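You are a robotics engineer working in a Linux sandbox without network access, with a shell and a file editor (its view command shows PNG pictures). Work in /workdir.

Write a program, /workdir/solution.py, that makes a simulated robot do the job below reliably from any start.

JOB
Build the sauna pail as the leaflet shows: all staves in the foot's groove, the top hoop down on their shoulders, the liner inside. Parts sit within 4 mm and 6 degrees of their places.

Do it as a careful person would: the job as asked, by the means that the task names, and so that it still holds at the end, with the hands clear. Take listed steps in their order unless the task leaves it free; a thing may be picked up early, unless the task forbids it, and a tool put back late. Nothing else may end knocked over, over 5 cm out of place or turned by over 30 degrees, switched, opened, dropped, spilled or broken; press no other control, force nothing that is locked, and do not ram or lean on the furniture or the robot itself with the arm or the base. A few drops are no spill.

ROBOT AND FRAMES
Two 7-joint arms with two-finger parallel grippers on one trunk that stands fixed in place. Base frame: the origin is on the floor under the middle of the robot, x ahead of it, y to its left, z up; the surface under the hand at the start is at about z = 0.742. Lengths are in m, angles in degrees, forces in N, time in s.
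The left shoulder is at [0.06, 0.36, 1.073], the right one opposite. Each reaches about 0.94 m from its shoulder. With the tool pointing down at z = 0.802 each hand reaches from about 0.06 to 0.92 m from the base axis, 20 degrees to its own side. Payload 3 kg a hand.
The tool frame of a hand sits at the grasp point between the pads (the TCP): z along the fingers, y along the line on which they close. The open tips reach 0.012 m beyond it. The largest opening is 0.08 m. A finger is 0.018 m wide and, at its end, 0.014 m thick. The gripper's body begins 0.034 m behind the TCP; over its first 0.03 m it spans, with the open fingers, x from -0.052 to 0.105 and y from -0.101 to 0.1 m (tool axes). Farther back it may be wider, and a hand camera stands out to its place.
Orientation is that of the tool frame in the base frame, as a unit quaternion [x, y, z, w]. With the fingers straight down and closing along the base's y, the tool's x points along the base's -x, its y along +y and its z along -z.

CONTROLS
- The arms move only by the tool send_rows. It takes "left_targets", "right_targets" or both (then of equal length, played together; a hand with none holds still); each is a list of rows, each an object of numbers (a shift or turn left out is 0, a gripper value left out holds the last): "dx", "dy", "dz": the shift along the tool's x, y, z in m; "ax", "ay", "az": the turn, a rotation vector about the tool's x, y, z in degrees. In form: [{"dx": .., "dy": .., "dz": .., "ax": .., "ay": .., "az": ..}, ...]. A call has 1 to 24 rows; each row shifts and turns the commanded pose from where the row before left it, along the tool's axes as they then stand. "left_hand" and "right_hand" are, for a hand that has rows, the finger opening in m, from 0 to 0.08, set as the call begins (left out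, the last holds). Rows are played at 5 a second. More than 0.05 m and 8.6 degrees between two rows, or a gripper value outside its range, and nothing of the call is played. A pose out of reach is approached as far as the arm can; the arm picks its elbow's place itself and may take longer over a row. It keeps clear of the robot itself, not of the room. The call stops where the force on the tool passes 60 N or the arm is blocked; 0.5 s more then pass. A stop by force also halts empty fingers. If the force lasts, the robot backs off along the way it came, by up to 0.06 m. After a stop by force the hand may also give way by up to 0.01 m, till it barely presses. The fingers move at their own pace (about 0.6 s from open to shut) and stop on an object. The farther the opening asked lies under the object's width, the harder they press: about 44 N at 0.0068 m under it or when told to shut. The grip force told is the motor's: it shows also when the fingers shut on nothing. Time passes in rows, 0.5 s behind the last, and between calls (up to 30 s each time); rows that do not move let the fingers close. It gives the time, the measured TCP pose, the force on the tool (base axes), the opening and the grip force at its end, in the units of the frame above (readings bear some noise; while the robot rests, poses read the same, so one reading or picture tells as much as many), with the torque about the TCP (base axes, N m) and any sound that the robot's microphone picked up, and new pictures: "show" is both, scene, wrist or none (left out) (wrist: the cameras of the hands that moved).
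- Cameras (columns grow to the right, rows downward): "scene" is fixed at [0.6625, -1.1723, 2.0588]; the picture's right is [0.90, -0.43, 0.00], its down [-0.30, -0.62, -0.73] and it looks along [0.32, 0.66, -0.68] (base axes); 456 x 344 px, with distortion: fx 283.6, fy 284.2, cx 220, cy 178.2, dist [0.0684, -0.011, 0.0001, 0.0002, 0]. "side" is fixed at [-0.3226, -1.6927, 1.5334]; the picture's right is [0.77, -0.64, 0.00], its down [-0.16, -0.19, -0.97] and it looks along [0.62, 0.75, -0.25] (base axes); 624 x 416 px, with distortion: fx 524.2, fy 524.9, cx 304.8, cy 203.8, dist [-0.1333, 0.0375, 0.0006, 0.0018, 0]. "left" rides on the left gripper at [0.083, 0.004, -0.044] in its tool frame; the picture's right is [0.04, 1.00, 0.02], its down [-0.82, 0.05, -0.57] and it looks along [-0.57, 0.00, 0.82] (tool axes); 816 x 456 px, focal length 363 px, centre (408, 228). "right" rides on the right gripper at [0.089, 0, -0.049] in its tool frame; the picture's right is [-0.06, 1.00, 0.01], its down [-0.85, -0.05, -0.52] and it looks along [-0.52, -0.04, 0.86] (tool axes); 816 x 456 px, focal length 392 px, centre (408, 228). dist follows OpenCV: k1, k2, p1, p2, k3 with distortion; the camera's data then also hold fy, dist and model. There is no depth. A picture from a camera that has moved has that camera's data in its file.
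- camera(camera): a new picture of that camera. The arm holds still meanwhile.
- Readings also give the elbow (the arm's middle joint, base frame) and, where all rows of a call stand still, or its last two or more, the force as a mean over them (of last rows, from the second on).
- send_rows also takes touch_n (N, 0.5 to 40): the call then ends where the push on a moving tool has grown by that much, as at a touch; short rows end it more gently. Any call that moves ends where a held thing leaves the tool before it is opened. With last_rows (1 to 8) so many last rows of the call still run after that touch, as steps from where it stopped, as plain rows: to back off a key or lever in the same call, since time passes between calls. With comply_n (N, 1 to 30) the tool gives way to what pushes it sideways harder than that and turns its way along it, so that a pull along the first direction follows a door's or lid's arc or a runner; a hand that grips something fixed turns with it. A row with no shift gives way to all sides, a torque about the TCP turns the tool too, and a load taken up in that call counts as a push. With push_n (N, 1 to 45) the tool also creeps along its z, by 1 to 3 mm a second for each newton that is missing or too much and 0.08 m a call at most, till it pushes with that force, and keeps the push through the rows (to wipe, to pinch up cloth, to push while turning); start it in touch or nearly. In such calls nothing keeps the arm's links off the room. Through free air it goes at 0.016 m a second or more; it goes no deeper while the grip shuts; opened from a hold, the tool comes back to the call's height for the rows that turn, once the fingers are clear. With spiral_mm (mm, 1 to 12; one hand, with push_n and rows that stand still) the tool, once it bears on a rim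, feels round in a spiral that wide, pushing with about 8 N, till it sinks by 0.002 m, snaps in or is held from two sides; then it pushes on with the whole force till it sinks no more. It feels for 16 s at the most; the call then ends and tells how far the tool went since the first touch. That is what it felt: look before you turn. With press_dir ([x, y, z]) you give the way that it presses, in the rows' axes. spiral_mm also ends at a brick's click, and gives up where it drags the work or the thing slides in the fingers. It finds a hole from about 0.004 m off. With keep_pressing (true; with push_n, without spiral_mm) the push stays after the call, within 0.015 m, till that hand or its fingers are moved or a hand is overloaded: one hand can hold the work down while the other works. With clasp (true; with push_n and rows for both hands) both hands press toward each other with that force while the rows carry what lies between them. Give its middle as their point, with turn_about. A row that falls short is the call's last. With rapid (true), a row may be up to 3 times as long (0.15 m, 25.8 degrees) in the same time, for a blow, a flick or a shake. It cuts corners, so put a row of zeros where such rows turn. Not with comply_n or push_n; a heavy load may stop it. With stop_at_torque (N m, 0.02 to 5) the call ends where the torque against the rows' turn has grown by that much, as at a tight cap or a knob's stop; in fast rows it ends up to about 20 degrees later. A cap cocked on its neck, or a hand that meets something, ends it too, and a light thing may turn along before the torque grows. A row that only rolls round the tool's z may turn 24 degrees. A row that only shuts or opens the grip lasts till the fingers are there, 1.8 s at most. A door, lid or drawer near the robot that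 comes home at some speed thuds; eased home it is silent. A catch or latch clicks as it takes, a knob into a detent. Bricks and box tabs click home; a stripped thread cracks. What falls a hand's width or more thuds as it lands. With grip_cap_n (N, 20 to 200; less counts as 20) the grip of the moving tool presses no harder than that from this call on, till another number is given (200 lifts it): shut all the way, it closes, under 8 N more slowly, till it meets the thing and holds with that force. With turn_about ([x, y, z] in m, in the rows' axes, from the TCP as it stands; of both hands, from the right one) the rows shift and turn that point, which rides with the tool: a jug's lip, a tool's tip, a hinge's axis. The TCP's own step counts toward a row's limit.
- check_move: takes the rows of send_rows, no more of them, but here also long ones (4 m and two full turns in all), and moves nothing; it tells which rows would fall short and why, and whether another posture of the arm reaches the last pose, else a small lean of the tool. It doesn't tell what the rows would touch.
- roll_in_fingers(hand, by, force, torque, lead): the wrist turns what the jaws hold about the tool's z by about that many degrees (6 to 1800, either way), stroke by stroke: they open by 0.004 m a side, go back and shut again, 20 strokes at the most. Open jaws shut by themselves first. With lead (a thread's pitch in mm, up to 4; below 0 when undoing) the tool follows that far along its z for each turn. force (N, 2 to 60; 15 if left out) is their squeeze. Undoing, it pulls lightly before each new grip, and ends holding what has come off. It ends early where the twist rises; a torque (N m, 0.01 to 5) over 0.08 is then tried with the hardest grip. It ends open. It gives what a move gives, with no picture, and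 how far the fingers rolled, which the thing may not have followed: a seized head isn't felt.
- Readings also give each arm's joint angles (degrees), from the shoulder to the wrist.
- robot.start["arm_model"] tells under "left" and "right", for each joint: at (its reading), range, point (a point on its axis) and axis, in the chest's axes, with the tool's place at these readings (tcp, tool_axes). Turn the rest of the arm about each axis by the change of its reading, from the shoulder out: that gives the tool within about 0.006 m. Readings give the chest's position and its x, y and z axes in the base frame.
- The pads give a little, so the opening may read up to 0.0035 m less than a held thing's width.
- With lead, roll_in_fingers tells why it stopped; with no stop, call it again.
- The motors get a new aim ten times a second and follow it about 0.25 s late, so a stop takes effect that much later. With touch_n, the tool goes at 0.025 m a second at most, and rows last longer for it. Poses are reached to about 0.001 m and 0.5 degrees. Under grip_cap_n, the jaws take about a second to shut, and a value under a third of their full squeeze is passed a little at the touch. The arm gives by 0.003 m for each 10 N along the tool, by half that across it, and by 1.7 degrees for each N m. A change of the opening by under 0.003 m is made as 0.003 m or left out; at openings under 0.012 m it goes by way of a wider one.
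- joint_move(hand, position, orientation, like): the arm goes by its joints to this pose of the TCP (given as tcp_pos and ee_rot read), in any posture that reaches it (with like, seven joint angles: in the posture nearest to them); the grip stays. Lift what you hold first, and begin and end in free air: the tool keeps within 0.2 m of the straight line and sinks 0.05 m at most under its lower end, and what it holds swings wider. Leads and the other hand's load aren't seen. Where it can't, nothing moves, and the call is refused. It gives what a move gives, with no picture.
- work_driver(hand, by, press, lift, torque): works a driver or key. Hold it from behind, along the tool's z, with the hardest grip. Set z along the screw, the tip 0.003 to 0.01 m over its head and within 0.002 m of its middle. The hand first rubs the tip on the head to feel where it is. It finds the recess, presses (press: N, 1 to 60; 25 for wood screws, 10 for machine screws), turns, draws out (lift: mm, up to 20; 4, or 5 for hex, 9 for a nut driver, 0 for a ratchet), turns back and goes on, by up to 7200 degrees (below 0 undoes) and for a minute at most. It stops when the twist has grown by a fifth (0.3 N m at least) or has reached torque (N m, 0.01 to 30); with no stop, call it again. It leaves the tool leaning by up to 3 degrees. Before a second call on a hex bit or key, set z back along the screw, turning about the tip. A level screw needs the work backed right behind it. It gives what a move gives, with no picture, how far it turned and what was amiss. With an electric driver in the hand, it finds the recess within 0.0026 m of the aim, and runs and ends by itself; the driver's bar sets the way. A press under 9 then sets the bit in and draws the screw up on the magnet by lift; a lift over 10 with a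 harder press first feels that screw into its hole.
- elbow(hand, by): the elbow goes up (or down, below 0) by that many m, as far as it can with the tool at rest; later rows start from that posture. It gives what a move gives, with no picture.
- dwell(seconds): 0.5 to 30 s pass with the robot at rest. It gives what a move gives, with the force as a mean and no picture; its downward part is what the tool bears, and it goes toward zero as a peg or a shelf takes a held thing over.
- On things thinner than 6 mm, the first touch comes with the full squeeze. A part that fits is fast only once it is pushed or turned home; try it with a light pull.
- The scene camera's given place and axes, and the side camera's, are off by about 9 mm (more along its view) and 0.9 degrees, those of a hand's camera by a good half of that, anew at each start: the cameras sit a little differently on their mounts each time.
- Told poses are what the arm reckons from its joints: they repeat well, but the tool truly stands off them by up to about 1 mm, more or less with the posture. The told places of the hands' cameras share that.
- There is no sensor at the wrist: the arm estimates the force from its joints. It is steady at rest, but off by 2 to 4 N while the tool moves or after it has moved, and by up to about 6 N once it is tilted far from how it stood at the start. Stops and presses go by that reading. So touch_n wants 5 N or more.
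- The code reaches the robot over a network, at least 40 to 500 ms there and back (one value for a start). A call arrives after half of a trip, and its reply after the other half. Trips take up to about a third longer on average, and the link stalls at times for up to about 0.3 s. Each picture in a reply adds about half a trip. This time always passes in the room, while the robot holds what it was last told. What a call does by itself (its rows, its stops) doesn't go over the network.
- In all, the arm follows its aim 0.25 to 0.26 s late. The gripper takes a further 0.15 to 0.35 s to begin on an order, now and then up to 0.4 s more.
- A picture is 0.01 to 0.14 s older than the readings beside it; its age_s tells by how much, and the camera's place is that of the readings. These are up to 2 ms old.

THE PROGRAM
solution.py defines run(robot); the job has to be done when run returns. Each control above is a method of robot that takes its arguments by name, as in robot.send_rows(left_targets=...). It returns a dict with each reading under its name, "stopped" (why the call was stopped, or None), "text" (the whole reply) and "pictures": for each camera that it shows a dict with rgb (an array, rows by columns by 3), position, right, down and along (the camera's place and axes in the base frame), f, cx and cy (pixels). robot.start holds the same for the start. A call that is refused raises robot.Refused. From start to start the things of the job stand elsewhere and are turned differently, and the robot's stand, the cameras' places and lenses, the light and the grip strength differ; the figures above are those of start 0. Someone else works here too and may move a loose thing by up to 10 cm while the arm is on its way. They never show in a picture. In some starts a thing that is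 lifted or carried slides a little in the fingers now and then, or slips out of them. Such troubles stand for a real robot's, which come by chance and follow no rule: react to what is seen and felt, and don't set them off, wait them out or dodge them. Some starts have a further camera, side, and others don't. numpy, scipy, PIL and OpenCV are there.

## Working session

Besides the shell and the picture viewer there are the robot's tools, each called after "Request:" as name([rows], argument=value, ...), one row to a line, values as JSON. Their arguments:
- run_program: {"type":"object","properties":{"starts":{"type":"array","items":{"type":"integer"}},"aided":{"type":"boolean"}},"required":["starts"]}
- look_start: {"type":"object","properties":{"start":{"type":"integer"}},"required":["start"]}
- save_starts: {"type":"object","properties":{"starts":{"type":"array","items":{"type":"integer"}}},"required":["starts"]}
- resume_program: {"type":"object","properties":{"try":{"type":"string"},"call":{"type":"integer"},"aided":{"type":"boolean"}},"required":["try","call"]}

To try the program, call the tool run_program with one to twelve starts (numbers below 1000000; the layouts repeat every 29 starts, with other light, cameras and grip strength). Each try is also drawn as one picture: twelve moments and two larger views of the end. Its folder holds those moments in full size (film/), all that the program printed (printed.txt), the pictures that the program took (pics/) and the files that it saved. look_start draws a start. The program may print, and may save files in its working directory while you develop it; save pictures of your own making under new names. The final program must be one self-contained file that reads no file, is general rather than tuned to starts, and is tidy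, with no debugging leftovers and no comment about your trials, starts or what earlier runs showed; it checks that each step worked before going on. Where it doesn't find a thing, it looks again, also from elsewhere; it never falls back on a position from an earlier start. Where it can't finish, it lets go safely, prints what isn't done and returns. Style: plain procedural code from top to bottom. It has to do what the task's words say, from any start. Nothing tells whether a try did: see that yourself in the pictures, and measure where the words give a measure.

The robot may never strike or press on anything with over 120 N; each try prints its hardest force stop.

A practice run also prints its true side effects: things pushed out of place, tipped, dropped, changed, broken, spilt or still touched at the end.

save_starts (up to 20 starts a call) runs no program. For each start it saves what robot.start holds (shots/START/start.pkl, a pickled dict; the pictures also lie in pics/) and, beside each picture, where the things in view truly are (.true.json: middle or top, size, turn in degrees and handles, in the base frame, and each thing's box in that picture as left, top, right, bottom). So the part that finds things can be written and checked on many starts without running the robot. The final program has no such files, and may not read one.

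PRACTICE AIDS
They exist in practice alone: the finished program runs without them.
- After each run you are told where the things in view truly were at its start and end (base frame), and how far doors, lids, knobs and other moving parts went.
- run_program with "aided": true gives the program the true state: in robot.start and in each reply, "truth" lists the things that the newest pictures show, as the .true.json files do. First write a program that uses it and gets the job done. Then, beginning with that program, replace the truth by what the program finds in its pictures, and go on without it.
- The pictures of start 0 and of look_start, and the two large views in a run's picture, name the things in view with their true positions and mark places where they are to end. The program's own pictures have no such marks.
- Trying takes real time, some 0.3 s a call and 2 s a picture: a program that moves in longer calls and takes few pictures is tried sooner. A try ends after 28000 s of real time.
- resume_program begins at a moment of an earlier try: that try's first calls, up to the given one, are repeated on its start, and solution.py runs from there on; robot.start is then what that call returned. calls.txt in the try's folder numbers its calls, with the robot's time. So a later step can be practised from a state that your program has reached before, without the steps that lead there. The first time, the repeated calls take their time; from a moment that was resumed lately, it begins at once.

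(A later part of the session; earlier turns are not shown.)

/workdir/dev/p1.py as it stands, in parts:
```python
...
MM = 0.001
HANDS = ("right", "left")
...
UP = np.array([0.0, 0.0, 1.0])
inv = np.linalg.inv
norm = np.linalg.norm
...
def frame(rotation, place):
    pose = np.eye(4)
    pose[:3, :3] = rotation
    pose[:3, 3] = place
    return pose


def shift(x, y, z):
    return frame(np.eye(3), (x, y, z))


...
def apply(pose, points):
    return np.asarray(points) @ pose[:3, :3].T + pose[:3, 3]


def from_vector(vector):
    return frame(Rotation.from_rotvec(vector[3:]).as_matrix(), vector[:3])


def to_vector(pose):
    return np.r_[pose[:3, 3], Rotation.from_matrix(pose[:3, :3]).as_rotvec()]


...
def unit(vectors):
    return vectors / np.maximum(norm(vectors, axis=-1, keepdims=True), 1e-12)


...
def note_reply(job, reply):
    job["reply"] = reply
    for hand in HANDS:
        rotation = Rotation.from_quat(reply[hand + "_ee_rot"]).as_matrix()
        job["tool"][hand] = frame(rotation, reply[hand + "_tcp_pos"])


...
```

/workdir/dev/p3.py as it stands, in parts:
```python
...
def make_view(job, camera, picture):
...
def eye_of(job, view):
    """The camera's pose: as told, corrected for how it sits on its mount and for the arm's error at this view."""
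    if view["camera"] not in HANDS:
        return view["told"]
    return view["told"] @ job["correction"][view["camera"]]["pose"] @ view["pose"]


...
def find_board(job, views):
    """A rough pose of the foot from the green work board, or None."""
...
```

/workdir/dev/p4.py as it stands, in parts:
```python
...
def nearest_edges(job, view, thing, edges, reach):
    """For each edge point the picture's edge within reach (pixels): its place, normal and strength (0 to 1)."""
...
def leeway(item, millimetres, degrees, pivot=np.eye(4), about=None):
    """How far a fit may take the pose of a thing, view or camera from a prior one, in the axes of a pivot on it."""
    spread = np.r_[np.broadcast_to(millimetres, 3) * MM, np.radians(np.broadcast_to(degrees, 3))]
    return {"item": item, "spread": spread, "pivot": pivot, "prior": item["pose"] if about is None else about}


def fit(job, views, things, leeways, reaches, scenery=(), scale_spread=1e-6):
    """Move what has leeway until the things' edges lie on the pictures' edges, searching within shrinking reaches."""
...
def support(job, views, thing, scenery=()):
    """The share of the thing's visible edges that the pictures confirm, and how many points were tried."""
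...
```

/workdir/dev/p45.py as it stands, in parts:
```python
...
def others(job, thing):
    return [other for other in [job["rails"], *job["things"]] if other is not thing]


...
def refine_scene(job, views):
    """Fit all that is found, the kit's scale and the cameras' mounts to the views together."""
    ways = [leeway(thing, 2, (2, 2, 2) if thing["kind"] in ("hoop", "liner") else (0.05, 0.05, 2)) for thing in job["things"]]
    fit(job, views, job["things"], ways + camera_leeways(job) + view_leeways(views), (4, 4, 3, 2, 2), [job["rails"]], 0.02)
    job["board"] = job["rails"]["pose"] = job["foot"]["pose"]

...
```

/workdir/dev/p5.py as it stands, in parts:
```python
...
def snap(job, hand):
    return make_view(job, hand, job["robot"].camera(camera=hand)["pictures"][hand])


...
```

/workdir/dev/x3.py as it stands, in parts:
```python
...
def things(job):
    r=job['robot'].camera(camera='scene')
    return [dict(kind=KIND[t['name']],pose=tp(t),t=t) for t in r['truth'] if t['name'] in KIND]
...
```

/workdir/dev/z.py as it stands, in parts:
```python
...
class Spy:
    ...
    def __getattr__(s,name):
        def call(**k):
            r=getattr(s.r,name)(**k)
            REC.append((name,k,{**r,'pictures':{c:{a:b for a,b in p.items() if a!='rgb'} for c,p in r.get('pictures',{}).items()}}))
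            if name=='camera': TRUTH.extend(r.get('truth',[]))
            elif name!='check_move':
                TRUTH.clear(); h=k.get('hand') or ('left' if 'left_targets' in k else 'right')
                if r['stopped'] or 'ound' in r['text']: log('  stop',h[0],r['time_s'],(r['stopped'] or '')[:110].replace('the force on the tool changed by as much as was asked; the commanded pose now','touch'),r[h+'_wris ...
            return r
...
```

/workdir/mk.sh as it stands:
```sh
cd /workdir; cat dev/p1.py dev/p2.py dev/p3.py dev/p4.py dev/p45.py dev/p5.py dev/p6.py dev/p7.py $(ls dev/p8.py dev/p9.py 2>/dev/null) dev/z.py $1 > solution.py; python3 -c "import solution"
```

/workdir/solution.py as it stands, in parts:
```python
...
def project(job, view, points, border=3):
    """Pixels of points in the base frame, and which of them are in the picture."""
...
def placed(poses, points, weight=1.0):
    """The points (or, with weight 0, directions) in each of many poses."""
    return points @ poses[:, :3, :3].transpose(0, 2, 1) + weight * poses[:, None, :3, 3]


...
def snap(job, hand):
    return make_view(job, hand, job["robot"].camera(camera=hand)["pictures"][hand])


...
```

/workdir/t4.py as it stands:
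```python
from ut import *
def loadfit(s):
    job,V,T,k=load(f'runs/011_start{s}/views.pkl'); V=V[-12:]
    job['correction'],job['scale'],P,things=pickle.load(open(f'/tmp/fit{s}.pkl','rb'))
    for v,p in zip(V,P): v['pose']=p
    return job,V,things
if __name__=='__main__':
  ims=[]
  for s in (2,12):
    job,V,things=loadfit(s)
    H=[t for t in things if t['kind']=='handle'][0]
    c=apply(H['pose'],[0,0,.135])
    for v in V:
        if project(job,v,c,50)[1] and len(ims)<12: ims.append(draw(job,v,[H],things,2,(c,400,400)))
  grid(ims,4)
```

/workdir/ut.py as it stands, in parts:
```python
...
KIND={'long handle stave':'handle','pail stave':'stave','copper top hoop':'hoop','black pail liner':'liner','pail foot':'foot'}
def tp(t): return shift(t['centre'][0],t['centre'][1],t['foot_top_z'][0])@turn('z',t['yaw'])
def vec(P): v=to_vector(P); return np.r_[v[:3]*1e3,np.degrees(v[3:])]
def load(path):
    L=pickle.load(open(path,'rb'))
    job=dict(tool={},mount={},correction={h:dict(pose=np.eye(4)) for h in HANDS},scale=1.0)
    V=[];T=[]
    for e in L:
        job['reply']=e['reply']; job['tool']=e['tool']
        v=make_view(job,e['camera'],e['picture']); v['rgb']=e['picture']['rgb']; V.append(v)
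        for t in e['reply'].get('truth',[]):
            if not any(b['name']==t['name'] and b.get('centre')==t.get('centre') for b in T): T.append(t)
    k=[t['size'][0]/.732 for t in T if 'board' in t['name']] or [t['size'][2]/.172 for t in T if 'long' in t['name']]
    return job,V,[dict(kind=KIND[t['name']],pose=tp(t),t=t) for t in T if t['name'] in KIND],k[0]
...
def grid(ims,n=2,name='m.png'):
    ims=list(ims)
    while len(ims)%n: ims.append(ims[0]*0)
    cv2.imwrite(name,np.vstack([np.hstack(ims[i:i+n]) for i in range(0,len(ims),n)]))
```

```bash
cd /workdir && head -75 runs/012_start3/log.txt | cut -c1-230; grep -A12 "===== hoop" runs/012_start3/log.txt | head -22 | cut -c1-230
```

```text
[26] foot [0.65 0.65] [array([-1.34, -2.42, -1.6 ,  0.23,  0.18, -0.15]), array([-3.16, -2.23, -2.72, -0.06, -0.01, -0.19])]
[26] cand stave [137.08  18.23   0.55] [0.66 0.46]
[26] cand stave [136.46  82.23   0.55] [0.7  0.39]
[26] cand stave [-138.68   -8.43   10.55] [0.65 0.44]
[26] cand stave [ 138.31 -109.77    0.55] [0.45 0.68]
[26] cand stave [-142.29  -48.47    0.55] [0.4 0.7]
[26] cand stave [-141.68 -112.47    0.55] [0.36 0.52]
[26] cand stave [117.89 -65.96   0.55] [0.4  0.67]
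[26] cand stave [-143.57   83.52    0.55] [0.36 0.64]
[26] cand hoop [-264.    53.    22.5] [0.69]
[26] cand liner [ 258. -151.   -0.] [0.61]
[26] scale 1.0025866008937034 [array([-0.61, -1.54, -1.5 ,  0.36,  0.05, -0.14]), array([-3.13, -4.53, -1.82, -0.42, -0.08,  0.05])]
[26] ===== handle 0 right w 6 cost 0.6  [-140.   76. -179.] [ 0.81 -0.13  0.9  82.23 14.79 -2.1 ] [ 0.78 -0.27  0.9  81.41 14.8  -2.24]
[29] check st 0.23/93/0.0 st 0.27/86/0.2 st 0.16/12/0.1 ha 0.33/115/0.5 ho 0.42/180/0.2
[29] LOST stave [-136.83   -8.99   -0.84    0.04   -0.01    7.07]
[29] LOST stave [-139.93  -51.21   -0.22   -0.01    0.09 -179.98]
[29] LOST handle [-139.82   75.92   -0.48    0.03    0.12 -179.19]
[35] cand stave [-139.82  -48.08   -0.  ] [0.45 0.83]
[35] cand stave [-135.82   -4.08   -0.  ] [0.82 0.55]
[35] cand stave [-143.82   75.92  170.  ] [0.65 0.4 ]
[35] ===== handle 0 right w 6 cost 0.6  [-140.   79. -180.] [ 0.81 -0.13  0.9  81.63 14.79 -2.2 ] [ 0.78 -0.27  0.9  81.41 14.8  -2.24]
[37] check st 0.18/11/0.1 ho 0.43/180/0.3 st 0.73/86/0.8 st 0.68/83/0.7 ha 0.48/110/0.3
[39] check ho 0.37/176/0.3 st 0.68/62/0.7 st 0.79/89/0.9 ha 0.50/120/0.3
[39]    TRUE before grasp err [-0.98 -2.34 -0.53] yaw 0.3 tilt 0.1 0
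[45] views [  0.22  -0.03  -0.14   0.02   0.07   0.02   0.38 124.5 ] [  0.05  -0.05   0.02   0.04   0.04   0.     0.64 133.  ]
[45]    TRUE held, predicted err [-0.72 -0.38 -0.29] yaw -0.7 tilt 0.2 1
[45] held 0.73 [-0.76 -0.18  0.88  0.14  0.2  -0.54] [ 0.75 98.5 ] [  0.69 125.5 ]
[45]    TRUE held, seen err [ 0.02 -0.87 -0.94] yaw -0.2 tilt 0.2 1
[49] views [  0.4    0.1   -0.1   -0.01   0.1    0.04   0.44 137.5 ] [  0.05  -0.05   0.02   0.04   0.04   0.     0.62 133.  ]
[49]    TRUE held, predicted err [ 0.07 -1.21 -1.05] yaw 0.3 tilt 0.2 1
[49] held 0.71 [ 0.22  0.11 -0.59 -0.09 -0.17  0.01] [ 0.73 98.5 ] [  0.67 114.5 ]
[49]    TRUE held, seen err [-0.1  -0.99 -0.53] yaw 0.3 tilt 0.1 1
[52]   stop r 129.2 stopped in row 11 (right hand): touch  [1.0, -1.7, 1.3] 0.0063 
[52] depth (0, 0) -0.3
[57] views [  0.22   0.    -0.1    0.01   0.06   0.03   0.38 128.5 ] [  0.04  -0.06   0.01   0.04   0.04   0.01   0.66 126.  ]
[57] rest 0.75
[57]    TRUE rest err [-1.2  -1.94  0.03] yaw 0.2 tilt 0.7 0
[57] misfit [0.98 0.54 0.73]
[57] ===== stave 1 right w 7 cost 1.9  [-140. -115.  180.] [ 0.62 -0.11  0.85 81.36 24.7  -3.81] [  0.75  -0.32   0.85  36.42  14.8  -20.11]
[59] check st 0.42/50/0.2 ho 0.39/142/0.3 st 0.73/54/0.4 st 0.75/58/0.3
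[61] check st 0.18/88/0.2 ho 0.26/34/0.1 st 0.18/86/0.3 st 0.49/66/0.6
[61] LOST stave [-139.79 -114.7    -0.58    0.04   -0.09  179.94]
[61] LOST stave [-139.82  -48.51    0.01    0.01   -0.13  179.97]
[68] cand stave [-139.82 -112.51   -0.  ] [0.44 0.84]
[68] cand stave [-143.82  -52.51  170.  ] [0.75 0.39]
[68] ===== stave 1 right w 7 cost 1.9  [-141. -113. -180.] [ 0.62 -0.11  0.85 81.84 24.69 -3.65] [  0.75  -0.32   0.85  36.42  14.8  -20.11]
[70] check ho 0.38/146/0.3 st 0.72/57/0.3 st 0.59/48/0.2 st 0.71/52/0.2
[72] check ho 0.24/30/0.1 st 0.51/70/0.5 st 0.70/88/0.3 st 0.61/86/0.4
[72]    TRUE before grasp err [-0.89 -1.84 -0.54] yaw 0.7 tilt 0.1 0
[78] views [ 0.13 -0.06 -0.08  0.03  0.05  0.02  0.47 65.  ] [  0.04  -0.06   0.01   0.04   0.03   0.01   0.63 160.  ]
[78]    TRUE held, predicted err [-0.33 -1.46 -0.03] yaw -0.6 tilt 0.1 1
[78] held 0.71 [-0.62 -0.42  0.91 -0.67  0.34 -0.02] [ 0.82 51.  ] [ 0.6 84. ]
[78]    TRUE held, seen err [ 0.34 -1.37 -0.63] yaw -0.3 tilt 0.8 1
[82] views [ 0.15 -0.17 -0.24  0.02  0.06  0.02  0.64 91.5 ] [  0.07  -0.02   0.02   0.02   0.05   0.     0.59 160.  ]
[82]    TRUE held, predicted err [ 1.03 -0.9  -0.04] yaw 0.3 tilt 0.1 0
[82] held 0.75 [-0.4   0.01  0.94 -0.03  0.35 -0.  ] [ 0.78 53.  ] [ 0.69 79.5 ]
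[82]    TRUE held, seen err [ 1.51 -0.87 -0.76] yaw 0.3 tilt 0.3 0
[85]   stop r 191.2 stopped in row 11 (right hand): touch  [0.7, -0.2, 1.6] 0.007 
[85] depth (0, 0) -0.3
[90] views [ 0.21  0.03 -0.08  0.    0.06  0.04  0.44 83.  ] [  0.07  -0.03   0.01   0.02   0.05   0.     0.62 146.5 ]
[90] rest 0.66
[90]    TRUE rest err [ 0.61 -1.82 -3.27] yaw 0.3 tilt 1.3 0
[90] misfit [ 1.19 -2.19  1.3 ]
[90] ===== stave 2 right w 7 cost 0.0  [140.  13.   0.] [ 0.71 -0.4   0.84 81.45 -0.04 -0.18] [  0.7   -0.33   0.85 171.41  -0.04   0.  ]
[92] check st 0.68/100/0.8 st 0.73/108/0.7 st 0.52/86/0.6 st 0.74/109/1.0 ho 0.59/30/0.1 li 0.47/22/0.2 st 0.51/57/0.3 st 0.62/18/0.1
[94] check st 0.74/100/0.5 st 0.59/108/0.5 st 0.57/26/0.5 st 0.73/102/0.7
[94]    TRUE before grasp err [ 0.62  1.7  -0.8 ] yaw 0.2 tilt 0.2 0
[100] views [  0.39   0.3   -0.09  -0.09   0.11   0.02   0.71 166.5 ] [  0.05  -0.05   0.01   0.03   0.04   0.01   0.62 146.5 ]
[100]    TRUE held, predicted err [ 0.65 -0.11 -1.67] yaw -0.9 tilt 0.1 1
[100] held 0.68 [ 0.3   0.22 -0.1   0.49  0.41 -1.04] [ 0.68 63.5 ] [ 0.63 83.5 ]
[100]    TRUE held, seen err [ 1.27  0.01 -1.59] yaw 0.1 tilt 0.7 1
[104] views [  0.08   0.04   0.02  -0.01   0.03   0.01   0.38 133.5 ] [  0.08   0.01   0.01  -0.     0.06  -0.     0.63 146.5 ]
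[104]    TRUE held, predicted err [ 0.87 -0.47 -0.93] yaw 0.5 tilt 0.2 0
[104] held 0.72 [-0.18 -0.34 -0.89  0.27  0.79 -0.22] [ 0.78 50.  ] [ 0.65 83.  ]
[104]    TRUE held, seen err [ 1.31  0.08 -0.06] yaw 0.7 tilt 1.0 0
```

```bash
cd /workdir && tail -32 runs/012_start3/log.txt | cut -c1-200; grep -c LOST runs/012_start3/log.txt; cat > rp.py <<'E'
from ut import *
def log(*a): print(*a)
def true(*a): pass
def mark(*a): pass
import ut
ut.log=log; ut.true=true; ut.mark=mark; ut.JOB=[]
np.set_printoptions(legacy='1.25')
class Run:
    """recorded try: .view(i,job) gives the view of call index i (0-based), .job(i) the last marked state before it"""
    def __init__(s,d):
        s.d=d=glob.glob(f'/workdir/runs/{d}')[0]; s.start,s.rec,s.states=pickle.load(open(d+'/rec.pkl','rb'))
        fs=sorted((f for f in glob.glob(d+'/pics/*.png') if '/000_' not in f),key=lambda f:int(f.split('/')[-1].split('_')[0]))
        s.cams=[i for i,r in enumerate(s.rec) if r[0]=='camera']; s.files=dict(zip(s.cams,fs[-len(s.cams):]))
    def job(s,i): 
        import copy
        return copy.deepcopy(([j for n,j in s.states if n<=i] or [s.states[0][1]])[-1])
    def rgb(s,i): return cv2.imread(s.files[i])[...,::-1].copy()
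    def view(s,i,job):
        j=i
        while j>=0 and s.rec[j][0] in('camera','check_move'): j-=1
        note_reply(job,s.rec[j][2] if j>=0 else s.start)
        c=s.rec[i][1]['camera']; rgb=s.rgb(i); v=make_view(job,c,{**s.rec[i][2]['pictures'][c],'rgb':rgb}); v['rgb']=rgb; v['i']=i; v['age']=s.rec[i][2]['pictures'][c].get('age_s')
        return v
    def truth(s,idx):
        T=[]
        for i in idx:
            for t in s.rec[i][2].get('truth',[]):
                if t['name'] in KIND and not any(b['name']==t['name'] and norm(np.subtract(b['centre'],t['centre']))<.003 for b in T): T.append(t)
        return [dict(kind=KIND[t['name']],pose=tp(t),t=t) for t in T]
    def fresh(s):
        job=dict(tool={},mount={},correction={h:dict(pose=np.eye(4)) for h in HANDS},scale=1.0); note_reply(job,s.start)
        job['board']=find_board(job,[make_view(job,c,p) for c,p in s.start['pictures'].items()]); return job
E
cat > t11.py <<'E'
from rp import *
R=Run('012_start3'); job=R.job(26); V=[R.view(i,job) for i in R.cams[:12]]
T=R.truth(R.cams[:12])
def rep():
    print(round(job['scale'],4),[vec(job['correction'][h]['pose']) for h in HANDS])
    d=np.array([min(((t['pose']-u['pose'])[:3,3]*1e3 for u in T),key=norm) for t in job['things']]); print('  ',d.mean(0),d.std(0),np.array([support(job,V,t,others(job,t))[0] for t in job['things']]))
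for v in V:
    R.view(v['i'],job); print(v['camera'],v['age'],vec(inv(job['tool'][v['camera']])@v['tool'][v['camera']]))
rep()
for _ in range(4): refine_scene(job,V); rep()
for v in V: print(vec(v['pose']),np.array([support(job,[v],t,others(job,t))[0] for t in job['things']]))
E
python3 t11.py
```

```text
[386] check li 0.43/46/0.2 st 0.29/88/0.2
[386] LOST stave [ 141.15 -116.63   -0.02   -0.01    0.03  177.6 ]
[393] cand stave [ 137.15 -120.63  170.  ] [0.68 0.34]
[393] ===== stave 5 right w 7 cost 0.2  [ 141. -117.  179.] [  0.57  -0.38   0.84 -99.3   -0.05   0.  ] [ 0.67 -0.21  0.85 36.41 -0.04  0.  ]
[395] check li 0.51/110/0.4 st 0.78/88/0.2
[397] check li 0.48/48/0.1 st 0.22/88/0.4
[397] LOST stave [ 141.02 -116.77   -0.03   -0.01   -0.    179.29]
[404] cand stave [ 137.02 -120.77  170.  ] [0.63 0.36]
[404] ===== stave 5 right w 7 cost 0.2  [ 141. -117.  179.] [  0.57  -0.38   0.84 -99.57  -0.05   0.01] [ 0.67 -0.21  0.85 36.41 -0.04  0.  ]
[406] check li 0.51/110/0.3 st 0.75/88/0.5
[408] check li 0.40/50/0.0 st 0.26/88/0.1
[408] LOST stave [ 140.99 -116.72   -0.06   -0.02    0.01  179.02]
[415] cand stave [ 136.99 -120.72  170.  ] [0.63 0.37]
[415] ===== stave 5 right w 7 cost 0.2  [ 141. -117.  179.] [  0.57  -0.38   0.84 -99.62  -0.04   0.01] [ 0.67 -0.21  0.85 36.41 -0.04  0.  ]
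[417] check li 0.52/110/0.3 st 0.74/88/0.2
[419] check li 0.48/46/0.1 st 0.41/88/0.7
[419]    TRUE before grasp err [-2.04  1.9  -0.47] yaw -0.2 tilt 0.1 0
[425] views [ -0.01  -0.01  -0.02   0.01  -0.    -0.     0.45 114.  ] [ -0.     0.06  -0.01  -0.04  -0.    -0.     0.65 110.5 ]
[425]    TRUE held, predicted err [1.45 1.04 5.32] yaw -0.9 tilt 0.1 1
[425] held 0.71 [-1.9  -0.21  5.43  1.34 -0.18 -0.33] [ 0.68 64.5 ] [ 0.7 91. ]
[425]    TRUE held, seen err [-0.56  2.29 -0.18] yaw -0.6 tilt 1.3 1
[429] views [ 0.    0.06  0.02 -0.01  0.   -0.    0.32 97.  ] [ 0.01 -0.04 -0.    0.02  0.01  0.    0.69 99.5 ]
[429]    TRUE held, predicted err [0.83 2.42 0.32] yaw -0.6 tilt 0.3 0
[429] held 0.67 [-1.24  0.16  2.1   0.18  0.88 -0.1 ] [ 0.68 50.5 ] [ 0.64 94.5 ]
[429]    TRUE held, seen err [ 0.36  2.35 -1.84] yaw -0.5 tilt 1.0 0
[432]   stop r 836.0 stopped in row 11 (right hand): touch  [2.1, -1.6, 2.3] 0.0063 
[432] depth (0, 0) -1.5
[437] views [ -0.     0.04   0.02  -0.01   0.    -0.01   0.48 113.5 ] [ 0.01  0.04 -0.   -0.03  0.01 -0.    0.7  91.  ]
[437] rest 0.73
[437]    TRUE rest err [-0.46  3.56 -0.45] yaw 0.5 tilt 0.7 0
[437] misfit [2.97 0.28 0.71]
[437] ===== end
26
right 0.046 [ 0.65 -0.49  0.02 -0.05 -0.11  0.12]
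right 0.033 [ 0.29  0.23  0.07 -0.04  0.16  0.19]
right 0.037 [-0.42 -0.5   0.25 -0.01  0.19  0.2 ]
right 0.027 [ 0.13  0.11 -0.01 -0.05 -0.03  0.01]
right 0.036 [-0.28 -0.29 -0.28  0.03 -0.07  0.01]
right 0.049 [-0.   -0.36  0.06  0.07 -0.03  0.11]
left 0.044 [ 0.11 -0.14  0.65  0.27  0.04  0.16]
left 0.024 [ 0.01  0.07  0.09  0.1  -0.03 -0.08]
left 0.038 [ 0.22  0.09  0.16 -0.01 -0.15 -0.13]
left 0.027 [ 0.33  0.11  0.08  0.01 -0.02  0.03]
left 0.033 [ 0.03 -0.21  0.52  0.05 -0.05 -0.14]
left 0.052 [ 0.06 -0.16  0.22  0.07  0.11 -0.06]
1.0026 [array([-0.61, -1.54, -1.5 ,  0.36,  0.05, -0.14]), array([-3.13, -4.53, -1.82, -0.42, -0.08,  0.05])]
   [ 0.5  -1.14 -1.11] [0.6  0.29 0.37] [0.61 0.68 0.68 0.62 0.63 0.6  0.57 0.66 0.55 0.65 0.63]
1.0026 [array([-0.61, -1.58, -1.51,  0.35,  0.06, -0.13]), array([-3.14, -4.53, -1.83, -0.42, -0.08,  0.05])]
   [ 0.51 -1.15 -1.1 ] [0.62 0.29 0.37] [0.72 0.81 0.77 0.8  0.78 0.81 0.75 0.8  0.73 0.71 0.68]
1.0026 [array([-0.62, -1.53, -1.51,  0.35,  0.06, -0.14]), array([-3.13, -4.5 , -1.84, -0.42, -0.08,  0.05])]
   [ 0.52 -1.16 -1.09] [0.61 0.29 0.37] [0.73 0.81 0.78 0.79 0.78 0.81 0.75 0.8  0.73 0.71 0.67]
1.0026 [array([-0.6 , -1.54, -1.53,  0.35,  0.05, -0.14]), array([-3.12, -4.5 , -1.85, -0.42, -0.08,  0.05])]
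   [ 0.52 -1.16 -1.07] [0.61 0.3  0.37] [0.73 0.81 0.78 0.8  0.78 0.81 0.75 0.8  0.73 0.71 0.68]
1.0026 [array([-0.62, -1.55, -1.53,  0.35,  0.06, -0.14]), array([-3.12, -4.5 , -1.86, -0.42, -0.08,  0.05])]
   [ 0.53 -1.17 -1.07] [0.63 0.29 0.38] [0.73 0.81 0.78 0.8  0.78 0.81 0.75 0.8  0.74 0.71 0.66]
[-0.03  0.05 -0.02  0.   -0.   -0.01] [0.73 0.81 0.74 0.   0.77 0.   0.   0.85 0.   0.   0.74]
[-0.58 -0.3   0.47  0.03 -0.08  0.  ] [0.75 0.7  0.71 0.78 0.74 0.82 0.   0.82 0.64 0.55 0.59]
[ 0.22 -0.39 -0.12  0.06  0.02 -0.02] [0.69 0.83 0.76 0.75 0.81 0.77 0.71 0.78 0.77 0.68 0.77]
[ 0.16  0.38  0.08 -0.02  0.01  0.03] [0.68 0.76 0.62 0.   0.74 0.   0.   0.74 0.   0.   0.68]
[ 0.09 -0.04 -0.3   0.01  0.01  0.02] [0.64 0.78 0.81 0.   0.82 0.   0.   0.77 0.   0.   0.59]
[ 0.15  0.29 -0.11 -0.08  0.04 -0.02] [0.71 0.78 0.77 0.7  0.75 0.68 0.59 0.78 0.77 0.63 0.57]
[-0.06  0.23  0.1  -0.01 -0.02 -0.01] [0.76 0.   0.   0.8  0.   0.79 0.8  0.   0.71 0.72 0.  ]
[-0.46  0.06 -0.07 -0.03 -0.03  0.  ] [0.7  0.81 0.75 0.73 0.   0.83 0.77 0.71 0.74 0.67 0.  ]
[-0.08  0.18  0.17 -0.01 -0.   -0.  ] [0.71 0.82 0.71 0.76 0.77 0.77 0.64 0.75 0.66 0.72 0.  ]
[ 0.16 -0.35 -0.04  0.02  0.02  0.  ] [0.72 0.   0.   0.79 0.   0.75 0.73 0.   0.65 0.72 0.  ]
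[-0.05 -0.03 -0.03 -0.    0.   -0.02] [0.65 0.   0.   0.79 0.68 0.71 0.74 0.   0.68 0.66 0.05]
[ 0.47 -0.14 -0.13  0.02  0.03  0.03] [0.72 0.69 0.73 0.74 0.61 0.81 0.71 0.68 0.72 0.71 0.48]
```

```bash
cd /workdir && cat > t12.py <<'E'
from rp import *
R=Run('012_start3'); job0=R.job(26)
T0=R.truth(R.cams[:12]); off=np.array([.52,-1.16,-1.09])*MM
out=[]
for i in R.cams[::2]:
    job=R.job(26); v=R.view(i,job)
    if v['camera']!='right' and i>30: continue
    if job['reply']['right_grip_force']>5: continue
    T=R.truth([i]); things=[]
    for t in T:
        m=min(job0['things'],key=lambda u:norm((u['pose']-t['pose'])[:3,3]))
        if norm((m['pose']-t['pose'])[:3,3])<.005 and t['kind']!='foot': things.append(dict(m,pose=shift(*-off)@m['pose']))
        else: things.append(t)
    fit(job,[v],things,[leeway(v,2,.3)],(12,8,6,4,3,2,2),[job['rails']])
    s=np.array([support(job,[v],t,things+[job['rails']]) for t in things])
    tool=v['tool'][v['camera']]; E=eye_of(job,v); D=E@inv(E@inv(v['pose']))
    print(i,v['camera'][0],'tcp err',(D@tool-tool)[:3,3]*1e3,'rot',vec(D)[3:],round(s[:,0]@s[:,1]/s[:,1].sum(),2),np.round(job['reply'][v['camera']+'_joint angles']),[(t['t']['centre'],t['t']['yaw']) for t in T if t['kind']=='foot'])
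E
python3 t12.py | awk 'NR<8 || NR%2==0'
```

```text
2 r tcp err [-0.3   0.95  1.04] rot [0.06 0.11 0.03] 0.77 [-10.  20.   6. 106.  11.  57.  74.] [([0.712, -0.26, 0.761], -99.0)]
6 r tcp err [-0.26  1.24  0.9 ] rot [0.07 0.22 0.03] 0.74 [ -8.   8.   9. 111.   0.  70.   9.] [([0.712, -0.26, 0.761], -99.0)]
10 r tcp err [-0.31  0.77  1.4 ] rot [ 0.1   0.18 -0.09] 0.74 [-16.  12.   4. 108. -14.  70. -47.] [([0.712, -0.26, 0.761], -99.0)]
15 l tcp err [-0.48  1.42  1.  ] rot [-0.01 -0.06 -0.03] 0.75 [ 39.  57. -10.  45.  25.  76.  94.] [([0.712, -0.26, 0.761], -99.0)]
19 l tcp err [0.03 0.92 0.88] rot [ 0.02  0.03 -0.01] 0.72 [40. 50. -4. 44.  9. 97. 28.] [([0.712, -0.26, 0.761], -99.0)]
23 l tcp err [-0.72  0.92  1.11] rot [ 0.03 -0.    0.06] 0.7 [ 34.  50.  -5.  47.  -5. 100. -29.] [([0.712, -0.26, 0.761], -99.0)]
28 r tcp err [-2.69  1.01  0.34] rot [-0.03  0.36  0.06] 0.7 [  2.  48.  19.  66.   0.  62. -68.] [([0.712, -0.26, 0.761], -99.0)]
32 r tcp err [-2.07  1.74  0.58] rot [-0.08  0.3   0.08] 0.78 [16. 52.  2. 46.  5. 96. 26.] [([0.712, -0.26, 0.761], -99.0)]
55 r tcp err [-1.2   0.16  0.64] rot [0.19 0.49 0.04] 0.73 [-11.  36.  19.  85.   4.  57. -79.] [([0.712, -0.26, 0.761], -99.0)]
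63 r tcp err [-1.26  1.06  0.38] rot [-0.09  0.35  0.04] 0.73 [26. 30.  1. 84.  3. 65. 99.] [([0.712, -0.26, 0.761], -99.0)]
71 r tcp err [-1.61  0.56  0.13] rot [0.23 0.46 0.06] 0.75 [ -5.  26.  27. 122.  26.  26. -86.] [([0.712, -0.26, 0.761], -99.0)]
115 r tcp err [-0.91  1.26  0.74] rot [0.12 0.29 0.09] 0.65 [-12.  41.   9.  88.  -8.  52. -82.] [([0.712, -0.261, 0.761], -99.0)]
159 r tcp err [-2.13  0.15  0.17] rot [-0.13  0.09 -0.04] 0.66 [ 17.  43.  12.  83. -30.  73. -41.] [([0.712, -0.261, 0.761], -99.0)]
204 r tcp err [0.95 0.27 0.37] rot [ 0.05  0.1  -0.04] 0.65 [  3.  13.  -5. 134.   2.  33.  95.] [([0.712, -0.261, 0.761], -99.0)]
213 r tcp err [0.06 0.58 0.73] rot [-0.05  0.11 -0.13] 0.66 [ -1.   2.  -1. 131.   0.  46.  96.] [([0.712, -0.261, 0.761], -99.0)]
222 r tcp err [-0.34  0.02  1.47] rot [ 0.15  0.24 -0.2 ] 0.7 [ -4. -10.  -5. 138.  -5.  52. -62.] [([0.712, -0.261, 0.761], -99.0)]
231 r tcp err [-0.02  1.41  1.23] rot [ 0.02  0.1  -0.14] 0.7 [ -4.   4.   3. 121.   2.  70.   7.] [([0.712, -0.261, 0.761], -99.0)]
240 r tcp err [0.02 1.09 1.23] rot [ 0.08  0.14 -0.14] 0.69 [ -2.  -0.   8. 128.   4.  53.  76.] [([0.712, -0.261, 0.761], -99.0)]
248 r tcp err [0.68 0.33 0.09] rot [ 0.03  0.12 -0.04] 0.64 [-13.  13.  10. 134.  -5.  33. 100.] [([0.712, -0.261, 0.761], -99.0)]
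257 r tcp err [0.15 0.54 0.62] rot [-0.01  0.09 -0.13] 0.66 [-14.   2.  12. 132.  -1.  46.  97.] [([0.712, -0.261, 0.761], -99.0)]
266 r tcp err [-0.44  0.31  1.44] rot [ 0.19  0.23 -0.18] 0.7 [-18. -10.  10. 138.  -1.  52. -65.] [([0.712, -0.261, 0.761], -99.0)]
275 r tcp err [0.05 1.29 1.34] rot [ 0.08  0.11 -0.15] 0.71 [-21.   4.  21. 121.   1.  71.   8.] [([0.712, -0.261, 0.761], -99.0)]
284 r tcp err [0.14 0.94 1.26] rot [ 0.16  0.13 -0.15] 0.68 [-23.  -0.  29. 128.   4.  53.  77.] [([0.712, -0.261, 0.761], -99.0)]
292 r tcp err [0.95 0.13 0.14] rot [ 0.    0.14 -0.05] 0.65 [-24.  14.  21. 134.  -9.  34. 103.] [([0.712, -0.261, 0.761], -99.0)]
301 r tcp err [0.17 0.76 0.68] rot [ 0.01  0.05 -0.13] 0.66 [-28.   3.  25. 132.  -2.  46.  98.] [([0.712, -0.261, 0.761], -99.0)]
310 r tcp err [-0.37  0.65  1.46] rot [ 0.27  0.19 -0.18] 0.69 [-34. -10.  25. 138.   2.  52. -67.] [([0.712, -0.261, 0.761], -99.0)]
319 r tcp err [-0.16  1.41  1.48] rot [ 0.11  0.09 -0.16] 0.71 [-34.   4.  34. 121.   0.  71.   9.] [([0.712, -0.261, 0.761], -99.0)]
328 r tcp err [0.12 1.37 1.85] rot [ 0.19  0.1  -0.13] 0.68 [-38.  -1.  44. 128.   4.  53.  76.] [([0.712, -0.261, 0.761], -99.0)]
336 r tcp err [0.95 0.   0.65] rot [-0.01  0.09 -0.08] 0.65 [-48.  18.  44. 133. -22.  35. 112.] [([0.712, -0.261, 0.761], -99.0)]
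345 r tcp err [0.52 0.96 1.44] rot [-0.09  0.06 -0.14] 0.65 [-68.   6.  66. 132.  -8.  46. 102.] [([0.712, -0.261, 0.761], -99.0)]
354 r tcp err [-0.08  1.04  2.1 ] rot [ 0.37  0.1  -0.13] 0.69 [-60. -15.  51. 138.  11.  53. -74.] [([0.712, -0.261, 0.761], -99.0)]
362 r tcp err [-0.27 -1.1   3.4 ] rot [ 0.2   0.03 -0.3 ] 0.7 [-117.   26.  112.  137.  -32.   59.  -41.] [([0.712, -0.261, 0.761], -99.0)]
370 r tcp err [-1.14 -1.49  2.11] rot [ 0.07 -0.13 -0.2 ] 0.6 [-125.   46.  108.  138.  -50.   71.  -44.] []
379 r tcp err [0.34 2.01 4.03] rot [ 0.25 -0.19 -0.12] 0.72 [-112.  -10.  110.  121.   11.   72.   -0.] [([0.712, -0.261, 0.761], -99.0)]
388 r tcp err [0.56 1.27 4.52] rot [ 0.22 -0.15 -0.15] 0.69 [-114.    1.  120.  129.    2.   53.   78.] [([0.712, -0.261, 0.761], -99.0)]
396 r tcp err [2.41 1.77 1.52] rot [ 0.03 -0.14 -0.01] 0.64 [-136.  -18.  135.  134.   23.   35.   81.] [([0.712, -0.261, 0.761], -99.0)]
405 r tcp err [1.37 1.08 3.73] rot [ 0.08 -0.18 -0.08] 0.66 [-128.   -4.  125.  132.    4.   46.   94.] [([0.712, -0.261, 0.761], -99.0)]
414 r tcp err [ 0.03 -0.61  3.74] rot [ 0.23 -0.03 -0.26] 0.68 [-130.   18.  122.  138.  -22.   55.  -49.] [([0.712, -0.261, 0.761], -99.0)]
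```

```bash
cd /workdir && cat > t13.py <<'E'
from rp import *
R=Run('012_start3'); job0=R.job(26)
M=R.start['arm_model']; print(M['right'])
off=np.array([.52,-1.16,-1.09])*MM
out=[]
for i in R.cams:
    job=R.job(26)
    if R.rec[i][1]['camera']!='right': continue
    v=R.view(i,job)
    if job['reply']['right_grip_force']>5: continue
    T=R.truth([i]); things=[]
    for t in T:
        m=min(job0['things'],key=lambda u:norm((u['pose']-t['pose'])[:3,3]))
        if norm((m['pose']-t['pose'])[:3,3])<.005 and t['kind']!='foot': things.append(dict(m,pose=shift(*-off)@m['pose']))
        else: things.append(t)
    fit(job,[v],things,[leeway(v,3,.5)],(12,8,6,4,3,2,2),[job['rails']])
    s=np.array([support(job,[v],t,things+[job['rails']]) for t in things])
    if s[:,0]@s[:,1]/s[:,1].sum()>.6: out.append((i,v['tool']['right'],v['told'],eye_of(job,v),job['reply']['right_joint angles'],job['reply']['chest position'],job['reply']['chest axes']))
pickle.dump((M,out),open('/tmp/kin.pkl','wb')); print(len(out))
E
python3 t13.py
```

```text
{'at': [-17.24, -17.87, 0.45, 136.83, -0.02, 60.69, -16.53], 'range': [[-164.0, 164.0], [-99.0, 99.0], [-164.0, 164.0], [6.0, 174.0], [-164.0, 164.0], [-33.0, 179.0], [-209.0, 119.0]], 'point': [[0.06, -0.36, 0.0], [0.06, -0.36, 0.0], [-0.0326, -0.3313, 0.3008], [0.0426, -0.3539, 0.3261], [0.4023, -0.4629, 0.2123], [0.4023, -0.4629, 0.2123], [0.4871, -0.4888, 0.1058]], 'axis': [[0.0, 0.0, 1.0], [0.2964, 0.9551, 0.0], [-0.293, 0.0909, 0.9518], [0.2893, 0.9572, -0.0024], [0.8372, -0.2542, -0.4843], [0.2891, 0.9573, -0.0027], [0.0049, -0.0044, -1.0]], 'slides': [False, False, False, False, False, False, False], 'tcp': [0.4876, -0.4893, 0.0058], 'tool_axes': [[-1.0, 0.0047, -0.0049], [0.0047, 1.0, -0.0043], [0.0049, -0.0044, -1.0]]}
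137
```

```bash
cd /workdir && cat > t14.py <<'E'
from ut import *
M,out=pickle.load(open('/tmp/kin.pkl','rb')); M=M['right']
def fk(q,chest):
    T=chest.copy(); P=[];A=[]
    for a,p,d in zip(np.array(M['axis']),np.array(M['point']),np.radians(np.subtract(q,M['at']))):
        P.append(apply(T,p));A.append(T[:3,:3]@unit(a)); T=T@shift(*p)@from_vector(np.r_[0,0,0,unit(a)*d])@shift(*-p)
    return np.array(P),np.array(A),T@frame(np.array(M['tool_axes']).T,M['tcp'])
rows=dict(cam=[],off=[],gain=[],sag=[],base=[],link=[]);Y=[];E=[]
for i,tool,told,eye,q,cp,ca in out:
    P,A,T=fk(q,frame(np.array(ca).T,cp)); E.append(vec(inv(tool)@T))
    c=apply(told,[0,0,.25]); D=eye@inv(told); W=np.array([1,1,1,.15,.15,.15])*1e3
    Y.append(np.r_[apply(D,c)-c,to_vector(D)[3:]]*W)
    tw=lambda A,P:np.c_[np.cross(A,c-P),A].T*W[:,None]
    J=tw(A,P); Rr=told[:3,:3]
    rows['cam'].append(np.c_[np.r_[Rr,Rr*0]*1e3,tw(Rr.T,told[:3,3])]); rows['off'].append(J); rows['gain'].append(J*np.radians(np.subtract(q,M['at'])))
    mp=[(3,P[2],2),(3,(P[3]+P[4])/2,4),(2,P[5],5),(2,tool[:3,3]-.1*tool[:3,2],7)]
    tau=np.array([sum(m*np.cross(p-P[j],-UP)@A[j] for m,p,n in mp if j<n) for j in range(7)])/3
    rows['sag'].append(J*tau); rows['base'].append(np.c_[np.r_[np.eye(3),Rr*0]*1e3,tw(np.eye(3),P[0])])
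    rows['link'].append(np.r_[A.T,A.T*0]*1e3)
print('fk vs told',np.mean(E,0),np.std(E,0))
Y=np.concatenate(Y)
for ks in (['cam'],['cam','base'],['cam','off'],['cam','off','base'],['cam','off','gain'],['cam','off','sag'],['cam','off','link'],list(rows)):
    X=np.hstack([np.vstack(rows[k]) for k in ks]); lam=np.r_[np.full(6,10.),np.full(X.shape[1]-6,200.)]
    x=np.linalg.solve(X.T@X+np.diag(lam**2),X.T@Y); r=(Y-X@x).reshape(-1,6)
    print(ks,np.sqrt((r**2).mean(0)),x[:3]*1e3,np.degrees(x[3:20]))
E
python3 t14.py
```

```text
fk vs told [ 0.03  0.07 -0.14  0.01 -0.02 -0.1 ] [0.49 0.41 0.44 0.07 0.08 0.14]
['cam'] [1.14 1.08 1.19 0.4  0.6  0.21] [ 0.14 -1.1  -3.2 ] [0.38 0.1  0.02]
['cam', 'base'] [0.79 0.78 1.13 0.39 0.4  0.21] [ 0.46 -1.89 -1.99] [ 0.35 -0.02  0.27  0.03 -0.11  0.18  0.01  0.19  0.28]
['cam', 'off'] [0.46 0.34 0.53 0.27 0.26 0.2 ] [-0.12 -1.28 -2.6 ] [ 0.27  0.06  0.05  0.08  0.19 -0.02 -0.3   0.04  0.44 -0.  ]
['cam', 'off', 'base'] [0.21 0.23 0.48 0.26 0.22 0.21] [ 0.03 -1.14 -2.71] [ 0.31  0.01  0.11  0.1   0.2   0.   -0.36  0.14  0.43 -0.   -0.04 -0.09 -0.04 -0.07 -0.02  0.1 ]
['cam', 'off', 'gain'] [0.35 0.28 0.52 0.27 0.22 0.17] [-0.17 -1.22 -2.77] [ 0.27  0.07  0.02  0.14  0.19 -0.13 -0.28  0.07  0.4  -0.    0.11  0.    0.11 -0.04  0.07  0.06 -0.  ]
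['cam', 'off', 'sag'] [0.44 0.32 0.49 0.27 0.28 0.2 ] [-0.14 -1.37 -2.56] [ 0.27  0.07  0.03  0.08  0.17 -0.03 -0.28  0.06  0.47 -0.   -0.    0.04 -0.09 -0.08 -0.01  0.05 -0.  ]
['cam', 'off', 'link'] [0.31 0.28 0.54 0.28 0.22 0.21] [-0.04 -1.09 -2.86] [ 0.29  0.02  0.08  0.16  0.19 -0.02 -0.36  0.08  0.45 -0.   -0.    0.   -0.05 -0.02 -0.04 -0.04  0.01]
['cam', 'off', 'gain', 'sag', 'base', 'link'] [0.23 0.21 0.36 0.26 0.22 0.19] [-0.08 -0.53 -3.69] [ 0.3   0.01  0.08  0.09  0.17 -0.04 -0.21  0.12  0.54 -0.    0.01  0.06  0.02 -0.01  0.11  0.14 -0.  ]
```

```bash
cd /workdir
cat > t15.py <<'E'
from t4 import *
ims=[]
for s in (0,2,10,16):
    job,V,things=loadfit(s)
    for h in HANDS:
        W=[v for v in V if v['camera']==h]; v=dict(W[0],pose=np.eye(4))
        im=(255*(np.mean([w['rgb'] for w in W],0)/255)**.6).astype(np.uint8)[...,::-1].copy()
        for sg in (-1,1):
            P=np.array([(9,40,-5),(9,40,12),(9,54,12),(9,54,-5),(9,54,12),(-9,54,12),(-9,40,12),(9,40,12),(-9,40,12),(-9,40,-5)])*MM*(1,sg,1)
            px=project(job,v,apply(v['tool'][h],P))[0]
            cv2.polylines(im,[np.round(px*16).astype(np.int32)],False,(255,255,0),1,cv2.LINE_AA,4)
        ims.append(im[270:])
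grid(ims,2)
E
python3 t15.py
```

```text
(no output)
```

View /workdir/m.png

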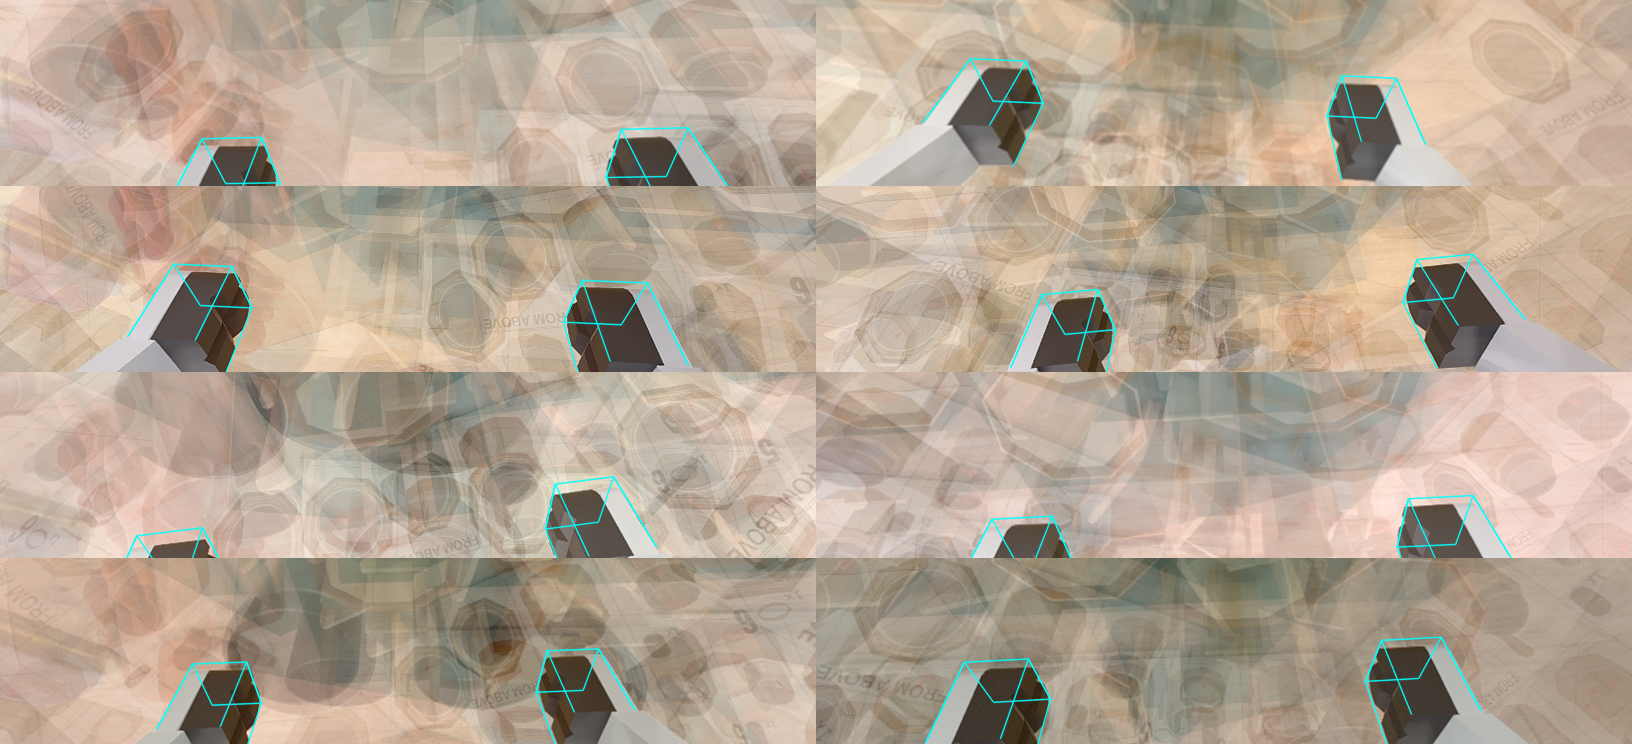

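```bash
cd /workdir && cat > t16.py <<'E'
from t4 import *
def pads(x,yo,z):
    E=[]
    for sg in (-1,1):
        E+=[[(x*MM,sg*y*MM,z*MM),(0,1,0),(1,0,0),(0,0,1)] for y in np.arange(43,49,.7)]
        E+=[[(x*MM,sg*yo*MM,zz*MM),(0,0,1),(1,0,0),(0,sg,0)] for zz in np.arange(-4,8.5,1)]
    return np.array(E,float)
A=[]
for s in (0,2,10,16,18,12):
    job,V,things=loadfit(s); job['scale']=1
    for h in HANDS:
        W=[v for v in V if v['camera']==h]; v=dict(W[0],pose=np.eye(4),image=np.mean([w['image'] for w in W],0))
        t=dict(pose=v['tool'][h]); e=pads(9,50,9.5)
        P=apply(t['pose'],e[:,0]); p,ins=project(job,v,P); e,P,p=e[ins],P[ins],p[ins]
        f,a,st=nearest_edges(job,v,t,e,8); m=((f-p)*a).sum(1)
        g=np.stack([((project(job,v,P+MM*t['pose'][:3,i])[0]-p)*a).sum(1) for i in range(3)],1)
        o=[]
        for sg in (-1,1):
            k=(np.sign(e[:,0,1])==sg)
            o+=[np.median((m/g[:,2])[k&(e[:,1,1]==1)]),np.median((m/g[:,1])[k&(e[:,1,2]==1)])]
        print(s,h,'dz,dy (-), dz,dy (+)',np.array(o),v['opening'][h],st.mean().round(2))
        A.append(np.c_[g[:,0],g[:,1]*np.sign(e[:,0,1]),g[:,2],m])
A=np.vstack(A); print(np.linalg.lstsq(A[:,:3],A[:,3],rcond=None)[0])
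E
python3 t16.py
```

```text
0 right dz,dy (-), dz,dy (+) [ 0.41  0.7   0.44 -1.26] 0.0799 1.0
0 left dz,dy (-), dz,dy (+) [ 0.14  1.35  0.19 -1.32] 0.0799 1.0
2 right dz,dy (-), dz,dy (+) [ 0.67  0.77  0.84 -0.39] 0.08 1.0
2 left dz,dy (-), dz,dy (+) [ 0.5   0.43  0.35 -0.47] 0.08 1.0
10 right dz,dy (-), dz,dy (+) [-0.36  0.64 -0.07 -1.28] 0.08 1.0
10 left dz,dy (-), dz,dy (+) [ 0.72  0.9   0.67 -1.11] 0.08 1.0
16 right dz,dy (-), dz,dy (+) [ 0.21  1.04  0.4  -0.31] 0.0801 1.0
16 left dz,dy (-), dz,dy (+) [ 0.46  1.07  0.45 -0.64] 0.0801 1.0
18 right dz,dy (-), dz,dy (+) [ 0.3   0.68  0.41 -0.72] 0.0801 1.0
18 left dz,dy (-), dz,dy (+) [ 0.47  0.44  0.35 -1.36] 0.0801 1.0
12 right dz,dy (-), dz,dy (+) [ 0.35  1.31  0.25 -0.98] 0.0801 1.0
12 left dz,dy (-), dz,dy (+) [0.93 0.95 0.72  nan] 0.0801 0.99
[-0.56 -0.53  0.78]/workdir/t16.py:20: RuntimeWarning: divide by zero encountered in divide
  o+=[np.median((m/g[:,2])[k&(e[:,1,1]==1)]),np.median((m/g[:,1])[k&(e[:,1,2]==1)])]
numpy/_core/fromnumeric.py:3860: RuntimeWarning: Mean of empty slice.
  return _methods._mean(a, axis=axis, dtype=dtype,
numpy/_core/_methods.py:144: RuntimeWarning: invalid value encountered in scalar divide
  ret = ret.dtype.type(ret / rcount)
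```

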